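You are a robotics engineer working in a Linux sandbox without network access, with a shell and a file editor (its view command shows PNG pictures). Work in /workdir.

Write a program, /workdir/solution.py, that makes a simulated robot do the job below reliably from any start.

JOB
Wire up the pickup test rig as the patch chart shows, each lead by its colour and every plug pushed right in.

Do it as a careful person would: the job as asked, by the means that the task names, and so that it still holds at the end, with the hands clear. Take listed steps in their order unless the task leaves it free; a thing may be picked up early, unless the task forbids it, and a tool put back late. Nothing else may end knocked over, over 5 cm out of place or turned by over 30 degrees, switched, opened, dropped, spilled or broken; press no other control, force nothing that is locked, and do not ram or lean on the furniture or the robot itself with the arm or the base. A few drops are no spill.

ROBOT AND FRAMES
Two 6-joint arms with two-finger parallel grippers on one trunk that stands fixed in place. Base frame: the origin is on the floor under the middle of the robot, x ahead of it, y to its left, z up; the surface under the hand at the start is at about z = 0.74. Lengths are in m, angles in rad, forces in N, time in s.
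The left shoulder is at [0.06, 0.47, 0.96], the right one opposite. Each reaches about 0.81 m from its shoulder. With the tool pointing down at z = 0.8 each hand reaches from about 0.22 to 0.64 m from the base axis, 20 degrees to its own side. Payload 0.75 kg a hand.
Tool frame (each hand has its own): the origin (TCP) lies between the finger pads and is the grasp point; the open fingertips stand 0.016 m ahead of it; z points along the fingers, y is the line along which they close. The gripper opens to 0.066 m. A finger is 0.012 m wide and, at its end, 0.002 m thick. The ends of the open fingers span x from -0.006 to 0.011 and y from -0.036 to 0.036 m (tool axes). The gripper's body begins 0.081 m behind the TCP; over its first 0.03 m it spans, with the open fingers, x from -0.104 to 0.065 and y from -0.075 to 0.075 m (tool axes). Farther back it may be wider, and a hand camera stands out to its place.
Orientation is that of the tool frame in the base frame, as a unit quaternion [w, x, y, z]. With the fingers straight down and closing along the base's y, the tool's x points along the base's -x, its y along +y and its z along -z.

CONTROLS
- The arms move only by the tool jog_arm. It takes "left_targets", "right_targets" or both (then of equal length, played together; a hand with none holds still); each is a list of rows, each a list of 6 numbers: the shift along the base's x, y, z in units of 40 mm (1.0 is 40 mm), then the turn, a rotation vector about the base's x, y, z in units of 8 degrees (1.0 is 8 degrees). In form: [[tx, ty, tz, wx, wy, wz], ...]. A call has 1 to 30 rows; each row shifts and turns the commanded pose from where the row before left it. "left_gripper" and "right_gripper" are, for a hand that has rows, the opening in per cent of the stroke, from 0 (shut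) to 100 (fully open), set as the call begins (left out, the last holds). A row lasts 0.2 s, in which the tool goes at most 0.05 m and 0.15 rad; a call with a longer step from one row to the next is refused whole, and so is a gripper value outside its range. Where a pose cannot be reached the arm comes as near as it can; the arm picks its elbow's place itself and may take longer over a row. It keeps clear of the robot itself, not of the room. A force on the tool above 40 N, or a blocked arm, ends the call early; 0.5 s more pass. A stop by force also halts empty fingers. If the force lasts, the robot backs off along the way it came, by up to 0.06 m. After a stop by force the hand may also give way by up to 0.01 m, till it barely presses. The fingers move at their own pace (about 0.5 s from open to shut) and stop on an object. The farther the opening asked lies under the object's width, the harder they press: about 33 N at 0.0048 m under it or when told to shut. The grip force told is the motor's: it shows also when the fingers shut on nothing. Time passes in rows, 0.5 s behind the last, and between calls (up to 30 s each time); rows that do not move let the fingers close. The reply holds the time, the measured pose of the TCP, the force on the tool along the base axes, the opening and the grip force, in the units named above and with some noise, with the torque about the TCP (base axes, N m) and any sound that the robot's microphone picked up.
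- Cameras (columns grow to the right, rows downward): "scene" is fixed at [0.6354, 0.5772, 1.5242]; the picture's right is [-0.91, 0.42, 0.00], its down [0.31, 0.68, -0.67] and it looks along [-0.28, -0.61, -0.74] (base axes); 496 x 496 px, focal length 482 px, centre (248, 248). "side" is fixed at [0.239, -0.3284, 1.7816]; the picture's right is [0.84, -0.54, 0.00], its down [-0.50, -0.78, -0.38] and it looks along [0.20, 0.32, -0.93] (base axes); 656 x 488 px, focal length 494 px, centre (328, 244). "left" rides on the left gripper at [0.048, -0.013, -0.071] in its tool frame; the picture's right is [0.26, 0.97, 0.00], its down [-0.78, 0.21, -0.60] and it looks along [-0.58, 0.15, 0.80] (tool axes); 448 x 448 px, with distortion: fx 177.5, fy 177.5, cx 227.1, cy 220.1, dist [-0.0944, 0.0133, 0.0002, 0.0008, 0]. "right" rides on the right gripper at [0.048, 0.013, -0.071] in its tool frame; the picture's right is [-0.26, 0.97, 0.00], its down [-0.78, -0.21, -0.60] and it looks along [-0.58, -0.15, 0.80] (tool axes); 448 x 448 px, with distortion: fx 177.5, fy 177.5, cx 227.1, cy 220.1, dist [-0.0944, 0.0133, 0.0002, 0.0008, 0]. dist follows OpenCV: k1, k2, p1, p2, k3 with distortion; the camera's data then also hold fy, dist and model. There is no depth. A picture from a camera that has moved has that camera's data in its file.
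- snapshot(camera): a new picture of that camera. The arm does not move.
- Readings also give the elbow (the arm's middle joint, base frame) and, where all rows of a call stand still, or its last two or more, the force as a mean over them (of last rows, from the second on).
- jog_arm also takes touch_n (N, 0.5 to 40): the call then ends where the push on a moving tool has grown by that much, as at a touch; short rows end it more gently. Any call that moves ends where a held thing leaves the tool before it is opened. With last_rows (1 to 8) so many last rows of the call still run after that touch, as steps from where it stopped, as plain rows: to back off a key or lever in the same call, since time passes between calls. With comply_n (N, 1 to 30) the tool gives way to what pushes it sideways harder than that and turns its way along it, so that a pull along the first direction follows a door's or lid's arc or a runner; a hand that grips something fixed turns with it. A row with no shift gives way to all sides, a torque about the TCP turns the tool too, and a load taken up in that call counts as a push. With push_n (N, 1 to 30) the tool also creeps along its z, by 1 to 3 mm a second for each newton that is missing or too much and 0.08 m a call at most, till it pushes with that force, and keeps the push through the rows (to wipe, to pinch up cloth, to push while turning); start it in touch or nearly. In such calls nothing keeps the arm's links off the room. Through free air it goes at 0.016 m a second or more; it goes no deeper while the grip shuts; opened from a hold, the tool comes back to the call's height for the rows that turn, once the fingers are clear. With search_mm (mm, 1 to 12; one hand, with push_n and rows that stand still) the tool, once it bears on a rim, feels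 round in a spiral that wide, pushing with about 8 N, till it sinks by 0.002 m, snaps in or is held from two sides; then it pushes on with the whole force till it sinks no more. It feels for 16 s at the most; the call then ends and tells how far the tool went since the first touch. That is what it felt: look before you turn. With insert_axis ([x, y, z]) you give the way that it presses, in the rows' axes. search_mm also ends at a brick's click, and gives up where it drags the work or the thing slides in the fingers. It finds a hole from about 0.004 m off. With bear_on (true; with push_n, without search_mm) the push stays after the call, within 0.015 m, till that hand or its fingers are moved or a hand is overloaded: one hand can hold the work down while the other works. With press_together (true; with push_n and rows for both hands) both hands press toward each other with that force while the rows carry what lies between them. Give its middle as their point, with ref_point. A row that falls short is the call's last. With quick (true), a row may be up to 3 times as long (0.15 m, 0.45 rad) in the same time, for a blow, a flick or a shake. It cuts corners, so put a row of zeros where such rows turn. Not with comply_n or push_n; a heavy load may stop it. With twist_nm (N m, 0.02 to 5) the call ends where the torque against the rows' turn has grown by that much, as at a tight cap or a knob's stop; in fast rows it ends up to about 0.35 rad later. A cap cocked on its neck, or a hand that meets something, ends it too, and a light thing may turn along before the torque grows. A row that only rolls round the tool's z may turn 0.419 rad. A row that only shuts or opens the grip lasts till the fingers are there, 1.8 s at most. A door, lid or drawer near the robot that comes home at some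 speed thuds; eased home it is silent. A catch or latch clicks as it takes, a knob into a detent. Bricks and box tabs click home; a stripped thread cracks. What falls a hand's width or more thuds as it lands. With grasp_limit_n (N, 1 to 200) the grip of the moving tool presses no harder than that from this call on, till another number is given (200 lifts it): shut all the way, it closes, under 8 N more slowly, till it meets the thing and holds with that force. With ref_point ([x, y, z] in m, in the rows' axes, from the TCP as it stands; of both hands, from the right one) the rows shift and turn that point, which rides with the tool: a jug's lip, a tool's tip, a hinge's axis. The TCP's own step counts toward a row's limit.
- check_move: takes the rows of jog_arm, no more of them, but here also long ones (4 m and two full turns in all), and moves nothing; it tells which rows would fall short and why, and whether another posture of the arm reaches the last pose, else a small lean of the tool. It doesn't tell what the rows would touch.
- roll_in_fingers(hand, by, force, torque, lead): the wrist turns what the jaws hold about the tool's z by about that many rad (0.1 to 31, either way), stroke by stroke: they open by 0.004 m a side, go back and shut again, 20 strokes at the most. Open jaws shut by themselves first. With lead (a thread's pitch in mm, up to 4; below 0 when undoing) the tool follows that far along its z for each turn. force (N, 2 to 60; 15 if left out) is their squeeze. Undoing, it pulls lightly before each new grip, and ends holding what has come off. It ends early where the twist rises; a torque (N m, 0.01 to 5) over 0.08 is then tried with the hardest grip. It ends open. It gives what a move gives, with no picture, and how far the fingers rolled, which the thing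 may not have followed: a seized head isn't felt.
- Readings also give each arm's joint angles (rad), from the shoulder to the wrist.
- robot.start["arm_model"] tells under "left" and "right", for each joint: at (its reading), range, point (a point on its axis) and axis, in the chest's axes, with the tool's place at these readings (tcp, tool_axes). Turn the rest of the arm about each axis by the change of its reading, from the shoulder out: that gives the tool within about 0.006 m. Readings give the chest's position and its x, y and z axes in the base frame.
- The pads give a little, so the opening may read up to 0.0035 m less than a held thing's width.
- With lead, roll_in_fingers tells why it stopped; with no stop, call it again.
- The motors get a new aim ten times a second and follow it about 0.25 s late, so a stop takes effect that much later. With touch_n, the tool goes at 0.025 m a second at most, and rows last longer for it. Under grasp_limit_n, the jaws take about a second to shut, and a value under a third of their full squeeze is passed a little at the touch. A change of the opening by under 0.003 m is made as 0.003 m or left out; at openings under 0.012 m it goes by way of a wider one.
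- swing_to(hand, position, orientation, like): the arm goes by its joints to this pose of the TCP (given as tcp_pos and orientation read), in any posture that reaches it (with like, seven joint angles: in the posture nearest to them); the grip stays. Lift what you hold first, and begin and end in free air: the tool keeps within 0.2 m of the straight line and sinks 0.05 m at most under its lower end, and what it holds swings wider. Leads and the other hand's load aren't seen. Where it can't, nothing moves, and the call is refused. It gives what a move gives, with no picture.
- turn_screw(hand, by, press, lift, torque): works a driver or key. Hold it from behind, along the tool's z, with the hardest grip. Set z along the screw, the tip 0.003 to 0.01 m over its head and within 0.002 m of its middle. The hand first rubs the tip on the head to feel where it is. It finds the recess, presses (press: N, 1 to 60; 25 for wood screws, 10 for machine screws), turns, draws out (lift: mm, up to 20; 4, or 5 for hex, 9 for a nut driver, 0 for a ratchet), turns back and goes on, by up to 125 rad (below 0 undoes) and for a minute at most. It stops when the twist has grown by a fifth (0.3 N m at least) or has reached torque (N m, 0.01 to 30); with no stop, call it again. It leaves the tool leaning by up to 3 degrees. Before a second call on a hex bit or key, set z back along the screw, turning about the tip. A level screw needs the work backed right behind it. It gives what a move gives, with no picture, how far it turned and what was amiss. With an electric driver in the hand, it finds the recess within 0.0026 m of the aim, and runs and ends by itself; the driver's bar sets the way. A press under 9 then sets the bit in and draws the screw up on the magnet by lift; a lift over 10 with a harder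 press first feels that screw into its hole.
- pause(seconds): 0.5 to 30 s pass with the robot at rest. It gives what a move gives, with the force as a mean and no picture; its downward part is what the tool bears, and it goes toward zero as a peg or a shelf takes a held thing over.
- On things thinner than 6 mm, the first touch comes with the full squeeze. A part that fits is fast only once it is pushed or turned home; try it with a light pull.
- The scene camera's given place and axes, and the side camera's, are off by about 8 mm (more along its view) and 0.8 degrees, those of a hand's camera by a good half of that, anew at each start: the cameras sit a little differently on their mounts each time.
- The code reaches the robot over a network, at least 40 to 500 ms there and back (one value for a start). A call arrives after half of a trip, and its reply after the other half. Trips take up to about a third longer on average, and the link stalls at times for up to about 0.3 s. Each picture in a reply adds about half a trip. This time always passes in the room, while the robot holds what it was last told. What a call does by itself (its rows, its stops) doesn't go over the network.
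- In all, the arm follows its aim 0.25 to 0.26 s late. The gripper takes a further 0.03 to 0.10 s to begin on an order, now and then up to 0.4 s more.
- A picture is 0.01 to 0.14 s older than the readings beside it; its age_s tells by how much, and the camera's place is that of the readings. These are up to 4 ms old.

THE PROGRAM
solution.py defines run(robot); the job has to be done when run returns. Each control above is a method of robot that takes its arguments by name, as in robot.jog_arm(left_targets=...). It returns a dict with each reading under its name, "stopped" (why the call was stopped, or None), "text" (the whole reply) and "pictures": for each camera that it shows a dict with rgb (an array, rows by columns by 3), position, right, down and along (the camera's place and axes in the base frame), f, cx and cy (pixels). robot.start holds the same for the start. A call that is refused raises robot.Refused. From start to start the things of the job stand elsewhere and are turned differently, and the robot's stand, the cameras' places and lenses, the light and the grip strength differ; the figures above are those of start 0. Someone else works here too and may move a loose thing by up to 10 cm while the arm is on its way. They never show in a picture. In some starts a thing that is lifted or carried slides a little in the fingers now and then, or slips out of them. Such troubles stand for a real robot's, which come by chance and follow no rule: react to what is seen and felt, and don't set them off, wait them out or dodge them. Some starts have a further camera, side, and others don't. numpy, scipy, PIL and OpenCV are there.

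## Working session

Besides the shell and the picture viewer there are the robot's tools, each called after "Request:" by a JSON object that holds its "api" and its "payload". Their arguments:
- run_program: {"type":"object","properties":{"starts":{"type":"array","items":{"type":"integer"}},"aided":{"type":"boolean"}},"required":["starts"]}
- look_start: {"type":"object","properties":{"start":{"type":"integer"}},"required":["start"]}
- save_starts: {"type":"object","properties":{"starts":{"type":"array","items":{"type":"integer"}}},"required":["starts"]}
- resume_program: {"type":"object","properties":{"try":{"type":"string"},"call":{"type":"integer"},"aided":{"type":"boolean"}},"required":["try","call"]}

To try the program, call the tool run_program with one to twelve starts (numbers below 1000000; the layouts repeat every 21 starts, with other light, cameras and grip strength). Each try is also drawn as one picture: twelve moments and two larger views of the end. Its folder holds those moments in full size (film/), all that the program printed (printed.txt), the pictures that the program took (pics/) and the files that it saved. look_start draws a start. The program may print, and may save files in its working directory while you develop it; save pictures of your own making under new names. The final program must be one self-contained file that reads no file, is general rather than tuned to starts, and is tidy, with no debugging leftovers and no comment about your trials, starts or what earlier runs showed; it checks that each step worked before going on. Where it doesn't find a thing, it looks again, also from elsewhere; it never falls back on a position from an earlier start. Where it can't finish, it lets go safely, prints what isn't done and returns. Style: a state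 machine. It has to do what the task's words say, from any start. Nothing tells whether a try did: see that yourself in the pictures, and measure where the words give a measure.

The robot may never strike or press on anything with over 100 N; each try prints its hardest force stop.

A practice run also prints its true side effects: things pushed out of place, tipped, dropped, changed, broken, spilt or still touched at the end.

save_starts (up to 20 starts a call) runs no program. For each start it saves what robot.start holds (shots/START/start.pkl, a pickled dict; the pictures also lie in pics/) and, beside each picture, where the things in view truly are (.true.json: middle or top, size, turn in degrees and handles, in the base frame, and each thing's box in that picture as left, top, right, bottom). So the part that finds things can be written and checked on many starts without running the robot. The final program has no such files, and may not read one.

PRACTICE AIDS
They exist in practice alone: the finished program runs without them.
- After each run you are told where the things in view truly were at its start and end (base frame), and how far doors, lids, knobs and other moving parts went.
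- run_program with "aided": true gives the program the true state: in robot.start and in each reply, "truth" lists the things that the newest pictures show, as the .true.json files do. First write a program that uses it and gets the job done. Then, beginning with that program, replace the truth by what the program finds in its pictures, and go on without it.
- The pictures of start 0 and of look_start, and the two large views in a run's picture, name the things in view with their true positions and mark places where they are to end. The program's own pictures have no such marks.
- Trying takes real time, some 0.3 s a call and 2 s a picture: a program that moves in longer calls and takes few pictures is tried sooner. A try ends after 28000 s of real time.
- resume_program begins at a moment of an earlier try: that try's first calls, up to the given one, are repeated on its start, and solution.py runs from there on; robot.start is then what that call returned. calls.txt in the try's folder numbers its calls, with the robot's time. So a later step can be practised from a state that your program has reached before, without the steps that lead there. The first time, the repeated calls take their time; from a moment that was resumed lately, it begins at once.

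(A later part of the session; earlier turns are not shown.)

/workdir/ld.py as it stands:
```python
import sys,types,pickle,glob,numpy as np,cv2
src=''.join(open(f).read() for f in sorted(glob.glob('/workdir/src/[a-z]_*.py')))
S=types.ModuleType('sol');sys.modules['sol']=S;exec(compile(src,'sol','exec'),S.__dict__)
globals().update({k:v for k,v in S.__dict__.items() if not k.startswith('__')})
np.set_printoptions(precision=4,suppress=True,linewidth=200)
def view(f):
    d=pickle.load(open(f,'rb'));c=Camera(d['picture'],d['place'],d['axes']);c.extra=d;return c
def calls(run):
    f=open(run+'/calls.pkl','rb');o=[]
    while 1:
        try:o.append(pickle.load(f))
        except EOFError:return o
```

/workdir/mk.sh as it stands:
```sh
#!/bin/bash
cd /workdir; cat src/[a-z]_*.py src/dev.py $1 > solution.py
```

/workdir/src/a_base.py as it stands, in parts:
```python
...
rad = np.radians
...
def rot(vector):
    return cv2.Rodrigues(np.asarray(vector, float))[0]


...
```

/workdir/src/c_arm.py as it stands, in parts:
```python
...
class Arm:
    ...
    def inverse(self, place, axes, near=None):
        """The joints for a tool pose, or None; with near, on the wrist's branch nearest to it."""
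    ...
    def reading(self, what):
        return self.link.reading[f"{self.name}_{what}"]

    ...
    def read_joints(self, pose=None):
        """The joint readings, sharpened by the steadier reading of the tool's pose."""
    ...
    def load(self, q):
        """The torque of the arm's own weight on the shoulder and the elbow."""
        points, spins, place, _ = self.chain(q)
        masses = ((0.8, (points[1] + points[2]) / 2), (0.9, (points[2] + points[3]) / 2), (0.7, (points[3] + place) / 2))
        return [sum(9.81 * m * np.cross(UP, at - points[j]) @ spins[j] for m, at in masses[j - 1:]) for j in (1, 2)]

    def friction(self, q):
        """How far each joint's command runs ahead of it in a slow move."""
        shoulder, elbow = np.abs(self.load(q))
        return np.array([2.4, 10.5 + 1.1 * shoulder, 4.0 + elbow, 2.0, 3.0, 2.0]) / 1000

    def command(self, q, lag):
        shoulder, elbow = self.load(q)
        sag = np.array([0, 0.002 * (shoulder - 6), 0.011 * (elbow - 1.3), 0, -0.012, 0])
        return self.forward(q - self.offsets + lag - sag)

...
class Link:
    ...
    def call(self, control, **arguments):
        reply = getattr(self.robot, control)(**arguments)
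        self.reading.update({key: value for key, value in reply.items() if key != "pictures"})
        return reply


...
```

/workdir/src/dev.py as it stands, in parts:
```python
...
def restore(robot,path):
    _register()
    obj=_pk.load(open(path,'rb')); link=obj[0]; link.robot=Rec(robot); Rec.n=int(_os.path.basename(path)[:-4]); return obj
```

View /workdir/v/a.png

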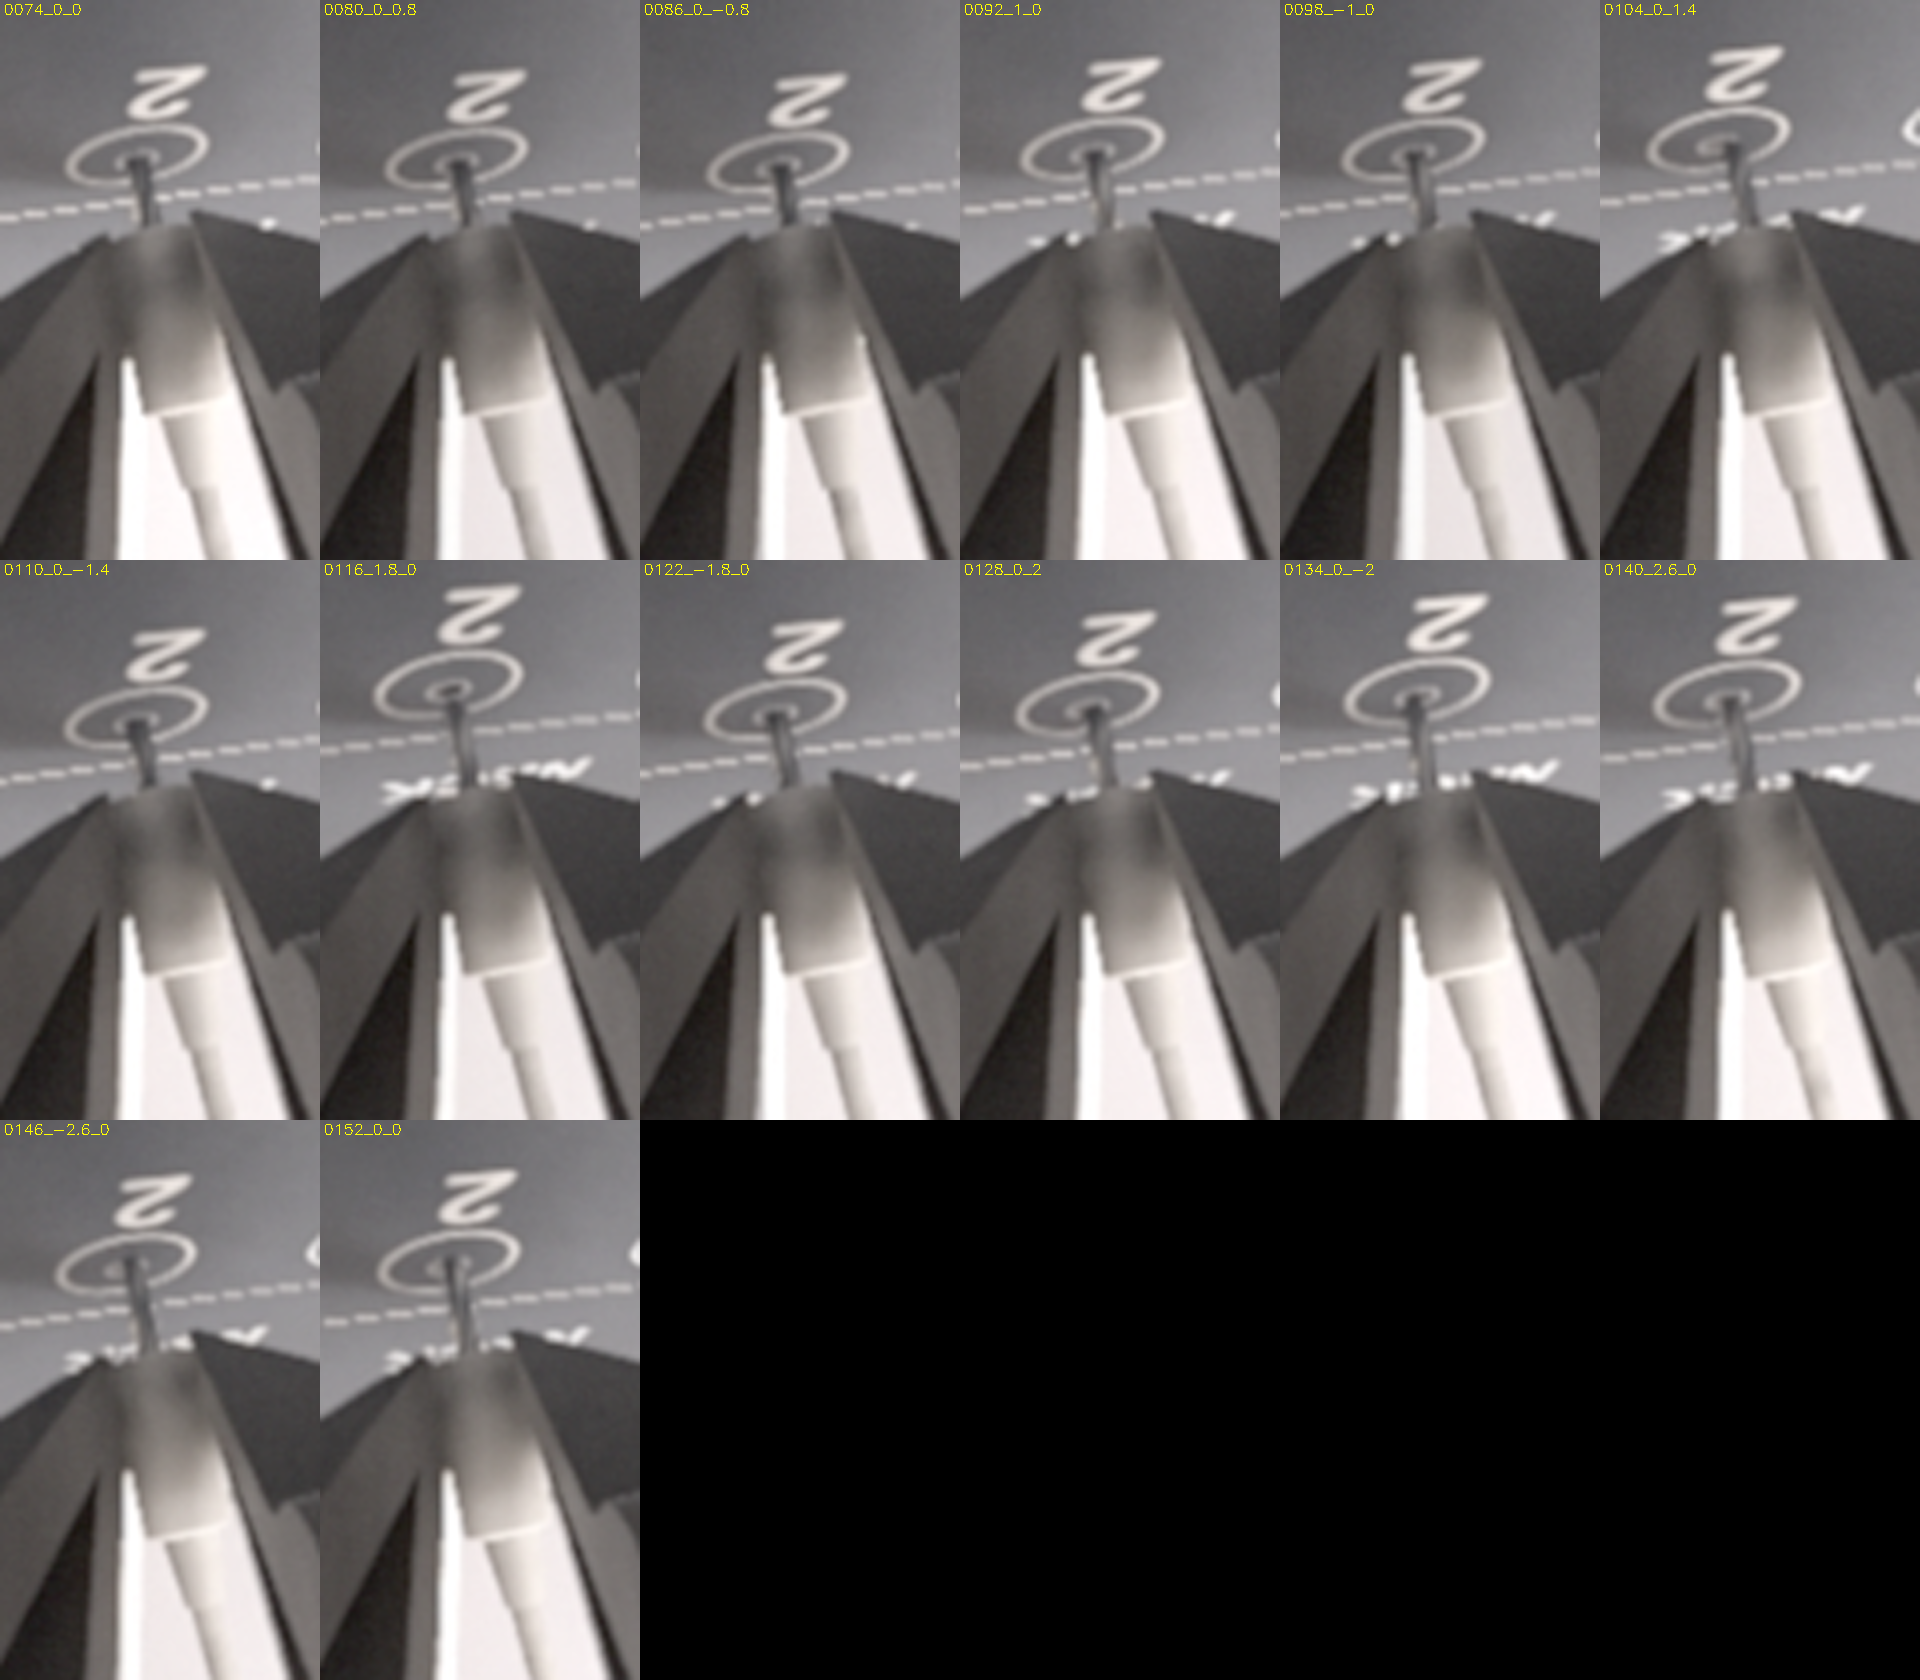

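```bash
cd /workdir && cat > t3.py <<'E'
from ld import *
link,L,R,cal,T,t,s=pickle.load(open('runs/011_start0/ck/69.pkl','rb'))
q0=R.read_joints();p,A=R.command(q0+R.offsets,R.lag);qc0=R.inverse(p,A,q0)
for n,name,k,r in calls('runs/015_start0')[:60]:
    if name!='jog_arm':continue
    link.reading.update(r)
    for w in k['right_targets']: p=p+np.array(w[:3])*.04;A=rot(np.array(w[3:])*rad(8))@A
    q=R.read_joints();qc=R.inverse(p,A,q)
    f=lambda v:' '.join('%6.1f'%x for x in v*1e3)
    print(n,len(k['right_targets']),'dc',f(qc-qc0),'| dq',f(q-q0),'| e',f(qc-q),r['right_force'])
    q0,qc0=q,qc
print(R.friction(q),q)
E
python t3.py
```

```text
70 2 dc    6.6  -46.4  -16.1   15.6   11.8  -15.6 | dq    2.4   -4.1   -4.3    9.7    7.1  -12.3 | e    1.8  -27.2  -24.7    3.9   13.8   -1.3 [1.5, 0.7, -6.0]
71 4 dc   -5.5   46.0   16.5  -21.9  -10.0   26.6 | dq    1.2    3.6    4.9  -17.4    0.3   23.9 | e   -4.9   15.3  -13.0   -0.7    3.5    1.3 [-0.2, 1.2, 3.0]
72 5 dc   -1.8    8.9  -17.8   -9.8   -5.5    9.0 | dq   -2.2    8.6   -4.3  -30.6  -10.2   30.9 | e   -4.6   15.5  -26.5   20.1    8.2  -20.5 [-3.0, -4.1, 3.8]
73 11 dc    0.3   14.3   -0.9   -4.2    1.6    5.7 | dq   -0.8    5.5   -1.0   -1.9   -1.7   -3.6 | e   -3.4   24.3  -26.4   17.8   11.5  -11.2 [-5.6, -8.0, 10.1]
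75 5 dc   -0.0  -65.3   17.9   48.5   12.2  -53.2 | dq   -0.1  -14.0    3.3   66.7   14.9  -66.9 | e   -3.3  -27.0  -11.7   -0.4    8.7    2.4 [4.4, 8.3, -5.6]
76 2 dc    7.4   -5.7  -17.4  -16.5   -9.2   18.5 | dq    5.0   -5.2   -9.4   -2.6   -1.1    5.0 | e   -1.0  -27.5  -19.7  -14.3    0.7   15.9 [0.0, 0.3, -4.4]
77 5 dc   -7.3   48.9   20.4  -30.0   -4.5   31.5 | dq   -3.5    5.9   11.0  -49.5   -8.1   49.4 | e   -4.8   15.5  -10.4    5.3    4.3   -1.9 [0.2, 2.7, 2.5]
78 6 dc    5.9    9.1  -19.7   14.9    8.1  -12.0 | dq    0.5    6.7   -0.6   -6.1    1.6   11.7 | e    0.6   17.9  -29.5   26.3   10.7  -25.7 [-2.4, -5.5, 4.1]
79 10 dc    0.5   16.5   -6.8  -11.2   -8.7   11.1 | dq   -2.0    9.7   -7.4    6.2   -5.1  -13.4 | e    3.1   24.6  -28.9    9.0    7.1   -1.2 [-4.7, -10.4, 5.1]
81 5 dc    0.0  -65.1   17.8   48.7   12.3  -53.4 | dq    3.7  -12.9   -3.1   75.6   12.2  -75.8 | e   -0.5  -27.6   -8.0  -17.9    7.2   21.2 [4.4, 8.0, -6.8]
82 2 dc   -8.7  -12.3   11.3  -46.3  -11.1   46.7 | dq   -2.9  -13.7   13.6  -68.4   -4.2   70.5 | e   -6.4  -26.1  -10.3    4.1    0.4   -2.6 [5.9, 12.2, -6.5]
83 5 dc   -1.0   50.7  -16.8   11.8   -3.8  -11.5 | dq   -1.6    9.5   -0.9   -1.0   -6.1   -1.7 | e   -5.7   15.1  -26.1   17.0    2.7  -12.5 [-3.8, -9.3, 4.5]
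84 5 dc    0.6    7.6   -2.2   -5.4    6.9    9.5 | dq   -0.5    4.0   -1.4   -6.6    0.6   10.2 | e   -4.6   18.7  -27.0   18.2    9.0  -13.2 [-2.9, -3.9, 3.5]
85 11 dc    1.1   17.7   -2.7  -19.1   -8.8   22.1 | dq    1.1   13.3   -9.3   11.6   -2.6   -6.5 | e   -4.6   23.2  -20.4  -12.6    2.9   15.4 [-5.7, -9.9, 7.4]
87 5 dc   -0.0  -65.4   18.1   49.8   12.0  -54.4 | dq   -0.1  -14.0    5.5   43.3    7.6  -49.3 | e   -4.4  -28.2   -7.9   -6.0    7.3   10.2 [3.6, 6.8, -6.9]
88 2 dc    5.2   -7.9  -17.9  -16.7    0.6   14.3 | dq    2.1   -9.4   -2.5  -19.1    1.8   18.7 | e   -1.3  -26.7  -23.3   -3.6    6.0    5.8 [0.2, 1.4, -4.2]
89 5 dc   -6.5   50.9   -1.2  -13.3   -9.9   13.2 | dq   -2.1    7.2   -2.0  -26.0  -11.1   27.8 | e   -5.7   17.0  -22.5    9.1    7.2   -8.8 [-3.2, -3.2, 3.3]
90 8 dc    0.4   10.2   -0.1    7.6   11.9   -8.2 | dq   -1.5    9.5   -2.7   22.2   10.2  -23.5 | e   -3.8   17.7  -19.8   -5.5    8.9    6.5 [-2.4, -4.9, 3.6]
91 9 dc    6.7   14.6    0.9  -48.2  -13.3   51.3 | dq    4.2    9.4   -0.7  -50.7   -0.4   54.0 | e   -1.3   23.0  -18.2   -2.9   -3.9    3.8 [-4.1, -7.2, 8.5]
93 5 dc   -0.0  -65.6   18.5   49.6   11.5  -54.2 | dq    1.1  -16.6    7.8   58.6    4.1  -61.9 | e   -2.5  -26.1   -7.6  -12.0    3.6   11.5 [6.7, 9.8, -6.8]
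94 2 dc   -6.1  -12.6    6.2  -11.6   -9.7   11.5 | dq   -2.2  -12.8    6.3   -5.4   -5.6    7.5 | e   -6.4  -25.8   -7.7  -18.2   -0.5   15.5 [5.8, 12.5, -6.3]
95 4 dc    5.7   49.5  -14.6  -22.0   -0.6   21.8 | dq    1.0    4.0    5.4  -20.9   -4.6   17.6 | e   -1.6   19.7  -27.6  -19.4    3.5   19.8 [-5.2, -11.2, 4.2]
96 6 dc   -0.0   11.9   -6.5   -9.7    8.7   13.9 | dq    1.2   12.5   -2.6  -40.7    3.5   41.4 | e   -2.9   19.1  -31.5   11.6    8.7   -7.7 [-3.7, -7.0, 4.2]
97 9 dc   -1.3   13.4   -5.6   10.2   -9.8   -0.1 | dq   -3.2    9.1  -10.0    1.8   -5.3    4.3 | e   -1.0   23.5  -27.2   20.1    4.2  -12.2 [-1.8, -6.4, 5.7]
99 5 dc    0.0  -65.2   17.8   45.4   11.9  -54.0 | dq    0.3  -15.1   -0.4   65.3    4.0  -66.9 | e   -1.2  -26.5   -8.9    0.2   12.1    0.7 [5.2, 10.6, -7.1]
100 2 dc    3.0   -6.0  -15.7    2.3    6.6   -6.6 | dq    0.2   -7.0   -3.6   29.6    6.3  -32.3 | e    1.6  -25.5  -21.0  -27.2   12.5   26.5 [0.0, -2.2, -5.3]
101 4 dc    2.7   50.6   16.0  -51.6   -7.8   52.1 | dq    3.7    8.2    3.6  -50.7    1.0   49.4 | e    0.7   16.9   -8.6  -28.0    3.7   29.2 [0.8, 0.5, 3.2]
102 6 dc   -0.9    8.7  -16.8   -5.7   -4.6    8.6 | dq    0.7    6.3    0.2  -33.9   -2.8   33.9 | e   -0.9   19.3  -25.6    0.1    2.0    3.9 [-2.9, -5.4, 3.8]
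103 11 dc   -1.6   16.5   -4.6    8.0   -4.9    1.4 | dq   -2.2    8.5  -10.2   17.2   -3.0  -11.7 | e   -0.4   27.3  -20.1   -9.1    0.1   17.1 [-7.1, -11.6, 10.8]
105 5 dc    0.0  -65.7   18.7   44.9   11.8  -53.5 | dq   -0.8  -12.9    5.0   49.9    2.4  -53.1 | e    0.4  -25.4   -6.3  -14.0    9.5   16.7 [6.0, 10.6, -6.9]
106 2 dc   -8.2  -13.0   12.2  -23.9   -8.0   19.2 | dq   -1.2  -10.8    4.8   -3.5    0.8   -0.3 | e   -6.6  -27.6    1.1  -34.4    0.7   36.1 [4.8, 10.6, -8.1]
107 4 dc   -2.2   47.6    6.6  -36.7   -5.0   37.8 | dq   -4.1    2.8   17.0  -65.6  -10.3   69.8 | e   -4.7   17.2   -9.2   -5.5    6.0    4.1 [1.5, 3.0, 1.6]
108 6 dc    6.7   10.6  -24.8   24.7    9.5  -26.5 | dq    3.7    8.8   -7.6   20.1    8.9  -24.7 | e   -1.7   19.0  -26.5   -0.9    6.6    2.2 [-5.3, -9.3, 5.4]
109 9 dc   -6.6   16.0   -5.0  -29.3  -14.3   34.5 | dq   -1.3   13.3  -11.7  -15.3   -9.2   19.2 | e   -7.0   21.8  -19.8  -14.9    1.4   17.6 [-7.2, -9.8, 7.4]
111 5 dc   -0.0  -65.3   18.0   50.9   11.5  -55.4 | dq   -1.8  -12.9   -0.4   47.5    7.9  -52.1 | e   -5.2  -30.6   -1.5  -11.6    5.0   14.3 [4.6, 9.4, -7.5]
112 2 dc    6.6   -8.0  -17.3   11.4    2.0  -12.2 | dq    2.9  -10.7   -2.5   29.8    5.5  -32.2 | e   -1.4  -27.9  -16.2  -30.0    1.5   34.3 [-0.5, -0.1, -5.5]
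113 4 dc   -5.9   52.4   -1.0  -44.7  -11.5   48.2 | dq   -1.1    9.2   -2.9  -44.5   -6.9   49.8 | e   -6.2   15.4  -14.2  -30.2   -3.2   32.8 [-4.3, -6.6, 3.6]
114 8 dc   -0.0    9.6    1.3   -3.1   -0.6    2.5 | dq   -1.5   10.8   -1.4  -15.7   -3.4   19.5 | e   -4.8   14.1  -11.6  -17.7   -0.3   15.8 [-2.8, -3.8, 3.9]
115 10 dc    1.5   12.8    0.8  -12.4   -0.2   10.5 | dq   -1.7    5.3   -2.5  -21.6   -4.7    4.6 | e   -1.5   21.5   -8.2   -8.5    4.2   21.7 [-1.5, -2.7, 7.0]
117 5 dc    0.0  -66.0   18.9   50.0   11.5  -54.6 | dq    3.2  -15.7   10.4   63.6   13.9  -56.3 | e   -4.7  -28.8    0.2  -22.1    1.8   23.5 [5.3, 10.6, -7.3]
118 2 dc    8.7  -15.0   13.2  -23.3   -7.7   29.9 | dq    4.9  -13.9   14.5  -23.2   -5.0   29.8 | e   -0.9  -29.9   -1.0  -22.1   -0.9   23.6 [5.5, 11.2, -7.0]
119 4 dc   -5.7   48.1  -15.7  -15.3    0.6   17.5 | dq   -4.2    2.5   -1.0  -17.3   -4.1   18.4 | e   -2.4   15.7  -15.7  -20.1    3.8   22.8 [-4.2, -6.2, 3.5]
120 8 dc    8.1   12.1   -1.3   -6.1    9.4    8.4 | dq    5.3   11.4    0.3  -13.6    6.2   15.6 | e    0.4   16.4  -17.4  -12.7    7.0   15.6 [-4.2, -8.1, 5.8]
121 9 dc   -6.9   14.7   -3.5  -18.8  -11.7   21.5 | dq   -3.2   12.0  -12.6  -11.6   -2.5   13.0 | e   -3.3   19.1   -8.2  -19.9   -2.2   24.2 [-1.9, -6.1, 6.1]
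123 5 dc    0.0  -65.7   18.3   50.8   11.3  -55.5 | dq   -1.3  -18.3   14.2   48.1   -3.4  -50.7 | e   -2.0  -28.4   -4.1  -17.2   12.5   19.4 [4.7, 8.7, -6.8]
124 2 dc    8.7   -2.0  -31.4   15.5   10.1  -17.9 | dq    7.7    0.5  -26.2   31.3   18.1  -31.7 | e   -1.0  -30.9   -9.3  -33.0    4.5   33.2 [-0.7, -3.0, -3.7]
125 5 dc   -8.7   47.7   22.7  -42.1  -16.0   41.9 | dq   -3.0    4.9   13.4  -44.7   -5.5   49.2 | e   -6.6   12.0   -0.0  -30.4   -6.0   25.9 [0.6, 2.9, 2.2]
126 5 dc   -0.8    8.5  -19.5   -0.5   -6.5   -6.8 | dq   -1.6    7.3   -0.4  -21.2  -12.7    9.0 | e   -5.8   13.2  -19.0   -9.7    0.2   10.1 [-4.9, -9.1, 4.8]
127 9 dc    0.9   15.2   -6.4   -3.9    9.1   19.4 | dq   -2.2    7.0   -8.8    5.5    3.1   -2.2 | e   -2.7   21.4  -16.6  -19.1    6.3   31.8 [-8.4, -13.7, 10.0]
129 5 dc   -0.0  -65.3   17.9   49.8    5.7  -54.6 | dq    0.2  -12.9   -2.7   58.7   12.7  -55.4 | e   -2.9  -31.0    4.0  -27.9   -0.7   32.6 [5.6, 10.8, -6.9]
[0.0024 0.0195 0.0072 0.002  0.003  0.002 ] [ 1.0985  0.8023  1.4092 -1.2452  0.4166  1.6333]
```

```bash
cd /workdir && sed -n 70,74p runs/015_start0/calls.txt | cut -c1-400; cat explib.py > exp2.py; cat >> exp2.py <<'E'
def run(robot):
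    link,L,R,cal,T,t,s=restore(robot,'/workdir/runs/011_start0/ck/69.pkl')
    def j(row,n=1,z=0): link.call('jog_arm',right_targets=[list(row)]*n+[[0]*6]*z)
    j([0,0,.5,0,0,0],3)
    for k in range(3): j([0]*6)
    for k in range(16): j([0,0,-.05,0,0,0])
    for k in range(3): j([0]*6)
    for k in range(6): j([0,0,-.0125,0,0,0])
    for k in range(4): j([0,0,-.003,0,0,0],8)
    for k in range(8): j([.025,0,0,0,0,0])
    for k in range(8): j([0,0,0,.025,0,0])
E
./mk.sh exp2.py
```

```text
70 130.9 s jog_arm
71 132.5 s jog_arm
72 134.3 s jog_arm
73 137.5 s jog_arm
74 137.8 s snapshot
```

Request:
{"api": "resume_program", "payload": {"try": "011_start0", "call": 69}}

```text
start 0: the program ran to its end; ended at 185 s after 49 calls; force stops 0; side effects: white patch a is still touched; picture: runs/016_start0/film.png
truly, at the start (base frame, m): red patch lead middle [0.343, 0.244, 0.743]; red plug middle [0.291, 0.176, 0.746], turned 67.0 degrees; red plug middle [0.328, 0.16, 0.746], turned 66.0 degrees; white patch lead middle [0.425, -0.431, 0.743]; white plug middle [0.394, -0.352, 0.746], turned 98.0 degrees; white plug middle [0.433, -0.346, 0.746], turned 98.0 degrees; blue patch lead middle [0.405, 0.277, 0.743]; blue plug middle [0.372, 0.197, 0.746], turned 82.0 degrees; blue plug middle [0.412, 0.191, 0.746], turned 81.0 degrees; green patch lead middle [0.535, -0.442, 0.743]; green plug middle [0.503, -0.363, 0.746], turned 98.0 degrees; green plug middle [0.543, -0.356, 0.746], turned 99.0 degrees; yellow patch lead middle [0.567, 0.285, 0.743]; yellow plug middle [0.56, 0.2, 0.746], turned 99.0 degrees; yellow plug middle [0.6, 0.206, 0.746], turned 98.0 degrees; purple patch lead middle [0.674, -0.419, 0.743]
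truly, at the end (base frame, m): red patch lead middle [0.343, 0.244, 0.743]; red plug middle [0.291, 0.176, 0.746], turned 67.0 degrees; red plug middle [0.328, 0.16, 0.746], turned 66.0 degrees; white patch lead middle [0.405, 0.094, 0.839]; white plug middle [0.439, 0.052, 0.825], turned -150.0 degrees; white plug middle [0.363, 0.035, 0.757], turned -173.0 degrees; blue patch lead middle [0.405, 0.277, 0.743]; blue plug middle [0.372, 0.197, 0.746], turned 82.0 degrees; blue plug middle [0.412, 0.191, 0.746], turned 81.0 degrees; green patch lead middle [0.535, -0.442, 0.743]; green plug middle [0.503, -0.363, 0.746], turned 98.0 degrees; green plug middle [0.543, -0.356, 0.746], turned 99.0 degrees; yellow patch lead middle [0.567, 0.285, 0.743]; yellow plug middle [0.56, 0.2, 0.746], turned 99.0 degrees; yellow plug middle [0.6, 0.206, 0.746], turned 98.0 degrees; purple patch lead middle [0.674, -0.419, 0.743]
```

```bash
cd /workdir && sed -i "s/015_start0/016_start0/; s/r\['right_force'\])/r['right_force'],r['right_joint angles'][4:])/" t3.py && python t3.py
```

```text
70 3 dc   -0.0 -117.1   -7.1  245.0   50.3 -269.9 | dq   -0.1  -73.9    1.2  247.5   47.2 -274.2 | e   -2.3  -28.0  -21.2   -4.5   12.0    6.3 [-0.1, -1.6, -6.4] [-1.026, 0.449, 1.384]
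71 1 dc    0.0    0.0   -0.0    0.0   -0.0    0.0 | dq   -0.1   -1.2   -1.3    7.6    1.7   -5.8 | e   -2.2  -26.8  -19.9  -12.1   10.3   12.1 [1.2, 0.0, -4.8] [-1.019, 0.45, 1.381]
72 1 dc   -0.0    0.0    0.0    0.0    0.0    0.0 | dq   -0.9   -1.6    0.7    1.4   -2.0   -1.4 | e   -1.3  -25.2  -20.7  -13.4   12.3   13.5 [1.2, 0.4, -4.7] [-1.019, 0.45, 1.381]
73 1 dc    0.0   -0.0    0.0    0.0    0.0   -0.0 | dq    0.5    0.1   -2.5    3.5    1.5   -3.7 | e   -1.8  -25.3  -18.2  -16.9   10.8   17.2 [0.3, 1.1, -5.7] [-1.019, 0.45, 1.381]
74 1 dc    0.0    3.6    0.9   -7.8   -2.3    8.7 | dq    0.5   -0.3    0.1  -10.0    1.2   10.0 | e   -2.3  -21.5  -17.4  -14.7    7.4   15.8 [2.4, 2.6, -4.2] [-1.023, 0.452, 1.384]
75 1 dc   -0.0    3.6    0.9   -7.8   -2.2    8.7 | dq   -0.8   -1.3    0.3   -4.6   -0.3    7.3 | e   -1.5  -16.6  -16.9  -17.9    5.5   17.2 [1.8, 1.9, -3.3] [-1.031, 0.452, 1.395]
76 1 dc    0.0    3.6    0.8   -7.8   -2.2    8.7 | dq    0.5    0.1   -0.8  -10.1   -0.4   10.7 | e   -2.0  -13.1  -15.3  -15.7    3.7   15.3 [1.5, 3.5, -1.8] [-1.042, 0.45, 1.403]
77 1 dc    0.0    3.6    0.8   -7.9   -2.1    8.8 | dq   -0.3   -0.2    0.9   -9.9   -3.8   10.0 | e   -1.6   -9.3  -15.4  -13.7    5.4   14.0 [0.8, 2.3, -1.4] [-1.047, 0.449, 1.41]
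78 1 dc    0.0    3.7    0.7   -7.9   -2.1    8.8 | dq    0.8    0.8   -1.9  -15.4   -0.8   17.9 | e   -2.4   -6.5  -12.8   -6.2    4.0    4.9 [2.5, 8.8, -1.0] [-1.063, 0.445, 1.429]
79 1 dc    0.0    3.7    0.7   -8.0   -2.1    8.8 | dq   -1.1   -0.8    1.1    1.2   -3.4   -1.1 | e   -1.4   -2.0  -13.2  -15.3    5.3   14.8 [1.0, 2.5, -1.0] [-1.066, 0.443, 1.433]
80 1 dc   -0.0    3.7    0.6   -8.0   -2.0    8.9 | dq    0.1   -0.5    2.0  -13.5   -4.1   13.4 | e   -1.4    2.2  -14.5   -9.8    7.4   10.3 [0.7, 2.9, -0.4] [-1.075, 0.442, 1.442]
81 1 dc   -0.0    3.7    0.6   -8.0   -2.0    8.9 | dq    0.7    0.6   -1.2   -4.1    0.9    3.7 | e   -2.1    5.3  -12.8  -13.8    4.5   15.5 [-0.7, 0.5, 0.8] [-1.084, 0.44, 1.45]
82 1 dc    0.0    3.8    0.5   -8.1   -1.9    8.9 | dq   -0.3    0.6    0.2  -14.7   -4.2   18.3 | e   -1.8    8.5  -12.4   -7.2    6.7    6.2 [2.6, 5.9, 2.1] [-1.096, 0.436, 1.464]
83 1 dc   -0.0    3.8    0.5   -8.1   -1.9    9.0 | dq   -0.1    0.1    0.6   -1.4   -0.4    1.5 | e   -1.7   12.1  -12.5  -13.9    5.2   13.6 [-0.6, 0.7, 3.0] [-1.098, 0.435, 1.466]
84 1 dc    0.0    3.8    0.4   -8.1   -1.9    9.0 | dq   -0.0    0.0    2.7  -17.0   -4.5   17.1 | e   -1.7   15.9  -14.8   -5.0    7.9    5.5 [2.1, 3.7, 2.9] [-1.114, 0.431, 1.482]
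85 1 dc   -0.0    3.8    0.4   -8.2   -1.8    9.0 | dq   -0.3    1.4    0.6   -4.0   -1.1    4.2 | e   -1.4   18.4  -15.0   -9.1    7.1   10.3 [-0.5, 0.9, 2.9] [-1.119, 0.431, 1.489]
86 1 dc    0.0    3.8    0.4   -8.2   -1.8    9.0 | dq   -0.1    4.7    1.1  -11.5   -2.6   12.5 | e   -1.4   17.5  -15.7   -5.8    7.9    6.8 [0.2, 1.3, 3.2] [-1.129, 0.428, 1.503]
87 1 dc   -0.0    3.9    0.3   -8.2   -1.7    9.0 | dq    0.7    7.4   -0.3   -5.8    1.1    7.5 | e   -2.0   13.9  -15.1   -8.2    5.1    8.3 [-2.4, -1.6, 3.4] [-1.133, 0.428, 1.504]
88 1 dc   -0.0    3.9    0.3   -8.2   -1.7    9.1 | dq    0.1    2.7   -1.8   -3.2   -0.4    3.4 | e   -2.1   15.1  -13.0  -13.2    3.9   13.9 [-1.1, -0.7, 2.8] [-1.145, 0.424, 1.517]
89 1 dc    0.0    3.9    0.2   -8.2   -1.7    9.1 | dq   -0.3    1.5    1.2  -13.8   -4.0   16.0 | e   -1.8   17.5  -14.0   -7.6    6.2    7.0 [-0.2, 2.0, 3.5] [-1.155, 0.422, 1.531]
90 1 dc   -0.0    0.0    0.0    0.0    0.0    0.0 | dq    0.1   -0.3    2.1   -1.4   -0.3    2.4 | e   -1.9   17.8  -16.1   -6.2    6.5    4.6 [0.1, 1.6, 3.4] [-1.155, 0.422, 1.531]
91 1 dc    0.0   -0.0   -0.0    0.0    0.0   -0.0 | dq   -0.3   -0.1    2.0   -4.5   -2.0    2.4 | e   -1.6   17.9  -18.2   -1.7    8.6    2.2 [-0.3, 0.4, 2.7] [-1.155, 0.422, 1.531]
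92 1 dc   -0.0    0.0    0.0    0.0   -0.0    0.0 | dq   -0.3    1.3   -1.5    5.9   -0.3   -4.9 | e   -1.3   16.6  -16.6   -7.6    8.9    7.0 [0.2, 1.6, 3.4] [-1.155, 0.422, 1.531]
93 1 dc    0.0    1.0    0.0   -2.1   -0.4    2.3 | dq    0.2    0.1    1.5   -9.2   -0.4    8.3 | e   -1.4   17.4  -18.1   -0.5    8.9    1.0 [0.5, 1.7, 3.4] [-1.161, 0.422, 1.536]
94 1 dc    0.0    1.0    0.0   -2.1   -0.4    2.3 | dq    0.2    4.8   -0.5   -0.5    1.9    1.3 | e   -1.7   13.6  -17.5   -2.1    6.6    1.9 [-3.7, -3.6, 3.2] [-1.162, 0.421, 1.536]
95 1 dc    0.0    1.0    0.0   -2.1   -0.4    2.3 | dq   -0.2    2.5   -0.3    1.3   -0.5   -2.8 | e   -1.5   12.1  -17.2   -5.4    6.6    7.0 [-2.3, -3.8, 4.5] [-1.162, 0.421, 1.536]
96 1 dc   -0.0    1.0    0.0   -2.1   -0.4    2.3 | dq   -0.2    0.3   -0.3   -0.1   -0.2    0.0 | e   -1.3   12.8  -16.9   -7.4    6.4    9.2 [-3.8, -4.2, 4.1] [-1.162, 0.421, 1.536]
97 1 dc    0.0    1.0    0.0   -2.1   -0.4    2.3 | dq   -0.1    0.6   -0.5   -6.3   -0.7    8.0 | e   -1.2   13.2  -16.4   -3.2    6.7    3.5 [-0.8, -0.1, 1.2] [-1.169, 0.421, 1.543]
98 1 dc    0.0    1.0    0.0   -2.1   -0.4    2.3 | dq    0.1    0.4   -0.3   -0.7    0.0    0.8 | e   -1.3   13.8  -16.1   -4.6    6.3    5.0 [-0.9, -0.7, 3.2] [-1.173, 0.419, 1.546]
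99 8 dc    0.0    1.9    0.1   -4.0   -0.7    4.4 | dq   -0.1    1.0    0.4   -2.4   -0.6    2.6 | e   -1.2   14.7  -16.4   -6.2    6.1    6.8 [-1.4, -1.1, 1.2] [-1.173, 0.419, 1.546]
100 8 dc   -0.0    1.9    0.0   -4.0   -0.7    4.4 | dq   -0.4    0.4    0.9   -4.6   -1.8    6.9 | e   -0.8   16.2  -17.2   -5.6    7.1    4.2 [-1.0, -0.6, 2.9] [-1.178, 0.419, 1.555]
101 8 dc    0.0    1.9    0.0   -4.0   -0.7    4.4 | dq   -0.0    2.4    0.1   -5.1   -0.9    5.6 | e   -0.8   15.7  -17.3   -4.5    7.4    2.9 [-1.4, -2.2, 2.7] [-1.183, 0.417, 1.56]
102 8 dc    0.0    1.9    0.0   -4.0   -0.7    4.4 | dq    0.4    0.2    1.1   -2.4   -0.1    2.9 | e   -1.3   17.5  -18.4   -6.1    6.8    4.4 [-1.2, -1.3, 2.3] [-1.183, 0.417, 1.56]
103 1 dc   -1.8    1.3   -2.7    2.9   -0.9   -4.4 | dq   -0.4    0.2   -0.5    4.4   -0.7   -4.0 | e   -2.7   18.5  -20.5   -7.5    6.6    4.1 [-1.6, -1.1, 2.5] [-1.183, 0.417, 1.56]
104 1 dc   -1.8    1.3   -2.7    3.0   -0.8   -4.4 | dq   -0.2    2.5    0.8   -4.6   -0.4    2.8 | e   -4.3   17.3  -24.0    0.1    6.1   -3.0 [-3.7, -6.1, 3.0] [-1.183, 0.417, 1.56]
105 1 dc   -1.8    1.3   -2.7    3.0   -0.8   -4.4 | dq   -1.3    1.4   -1.3    7.2    0.4  -12.3 | e   -4.7   17.3  -25.4   -4.1    4.9    4.8 [-5.6, -8.9, 3.9] [-1.18, 0.415, 1.552]
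106 1 dc   -1.8    1.3   -2.7    3.0   -0.8   -4.4 | dq   -2.3    0.3    0.2    1.2   -2.6   -4.2 | e   -4.2   18.4  -28.3   -2.3    6.6    4.6 [-6.1, -9.5, 2.8] [-1.171, 0.415, 1.541]
107 1 dc   -1.8    1.3   -2.7    3.1   -0.8   -4.5 | dq   -0.9    2.7   -4.3    4.4    1.0   -3.0 | e   -5.2   17.1  -26.7   -3.7    4.8    3.1 [-5.6, -10.0, 3.6] [-1.171, 0.415, 1.539]
108 1 dc   -1.8    1.3   -2.7    3.1   -0.8   -4.5 | dq   -2.2    0.1   -0.7    1.6   -1.4   -3.1 | e   -4.8   18.3  -28.7   -2.1    5.4    1.7 [-6.1, -9.9, 3.3] [-1.168, 0.414, 1.536]
109 1 dc   -1.8    1.4   -2.7    3.1   -0.8   -4.5 | dq   -1.4    2.8   -6.1    7.2    0.2   -8.8 | e   -5.1   16.9  -25.4   -6.3    4.3    5.9 [-6.4, -10.5, 4.5] [-1.159, 0.414, 1.527]
110 1 dc   -1.8    1.4   -2.8    3.2   -0.8   -4.6 | dq   -1.1    2.0   -0.5    1.4   -1.8   -1.2 | e   -5.7   16.3  -27.7   -4.5    5.4    2.6 [-5.3, -10.4, 3.9] [-1.159, 0.414, 1.527]
111 1 dc   -0.4   -0.6    2.3   -7.8   -3.1    9.8 | dq   -2.5    0.8   -2.6    2.6   -2.9   -3.9 | e   -3.7   14.9  -22.7  -14.9    5.2   16.3 [-2.3, -4.3, 2.9] [-1.161, 0.41, 1.527]
112 1 dc   -0.4   -0.6    2.3   -7.9   -3.0    9.9 | dq    0.1   -0.3    1.9  -15.4   -0.1   18.0 | e   -4.2   14.7  -22.3   -7.5    2.3    8.2 [-1.7, -3.3, 3.3] [-1.168, 0.41, 1.538]
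113 1 dc   -0.4   -0.6    2.3   -8.1   -3.0   10.0 | dq   -0.1    0.4   -0.7    0.6    0.1   -0.7 | e   -4.6   13.8  -19.2  -16.2   -0.7   18.9 [-2.4, -3.3, 3.1] [-1.168, 0.41, 1.538]
114 1 dc   -0.4   -0.6    2.3   -8.2   -3.0   10.1 | dq   -0.9    1.2   -2.4  -17.7   -8.7   22.5 | e   -4.1   12.0  -14.5   -6.7    5.0    6.5 [1.1, 3.2, 1.7] [-1.194, 0.401, 1.567]
115 1 dc   -0.4   -0.5    2.3   -8.3   -2.9   10.3 | dq   -0.8    0.2    1.1   -8.6   -4.2    4.4 | e   -3.7   11.2  -13.3   -6.5    6.3   12.4 [1.3, 3.0, 1.2] [-1.199, 0.396, 1.569]
116 1 dc   -0.4   -0.5    2.3   -8.5   -2.9   10.4 | dq   -0.0    0.2    1.1   -2.4   -0.5    2.6 | e   -4.1   10.5  -12.1  -12.5    3.9   20.1 [0.2, 1.7, 1.3] [-1.199, 0.396, 1.569]
117 1 dc   -0.4   -0.5    2.3   -8.6   -2.9   10.5 | dq    0.6   -0.1    6.5  -36.6   -2.4   44.6 | e   -5.1   10.1  -16.4   15.5    3.4  -13.9 [2.1, 3.7, 1.3] [-1.236, 0.393, 1.613]
118 1 dc   -0.4   -0.5    2.3   -8.7   -2.8   10.6 | dq   -0.6    0.0    0.6    3.1   -2.1   -4.5 | e   -4.8    9.6  -14.7    3.7    2.7    1.2 [1.1, 3.2, 0.4] [-1.236, 0.393, 1.613]
[0.0024 0.0195 0.0072 0.002  0.003  0.002 ] [ 1.0811  0.7664  1.4258 -1.2373  0.3915  1.6142]
```

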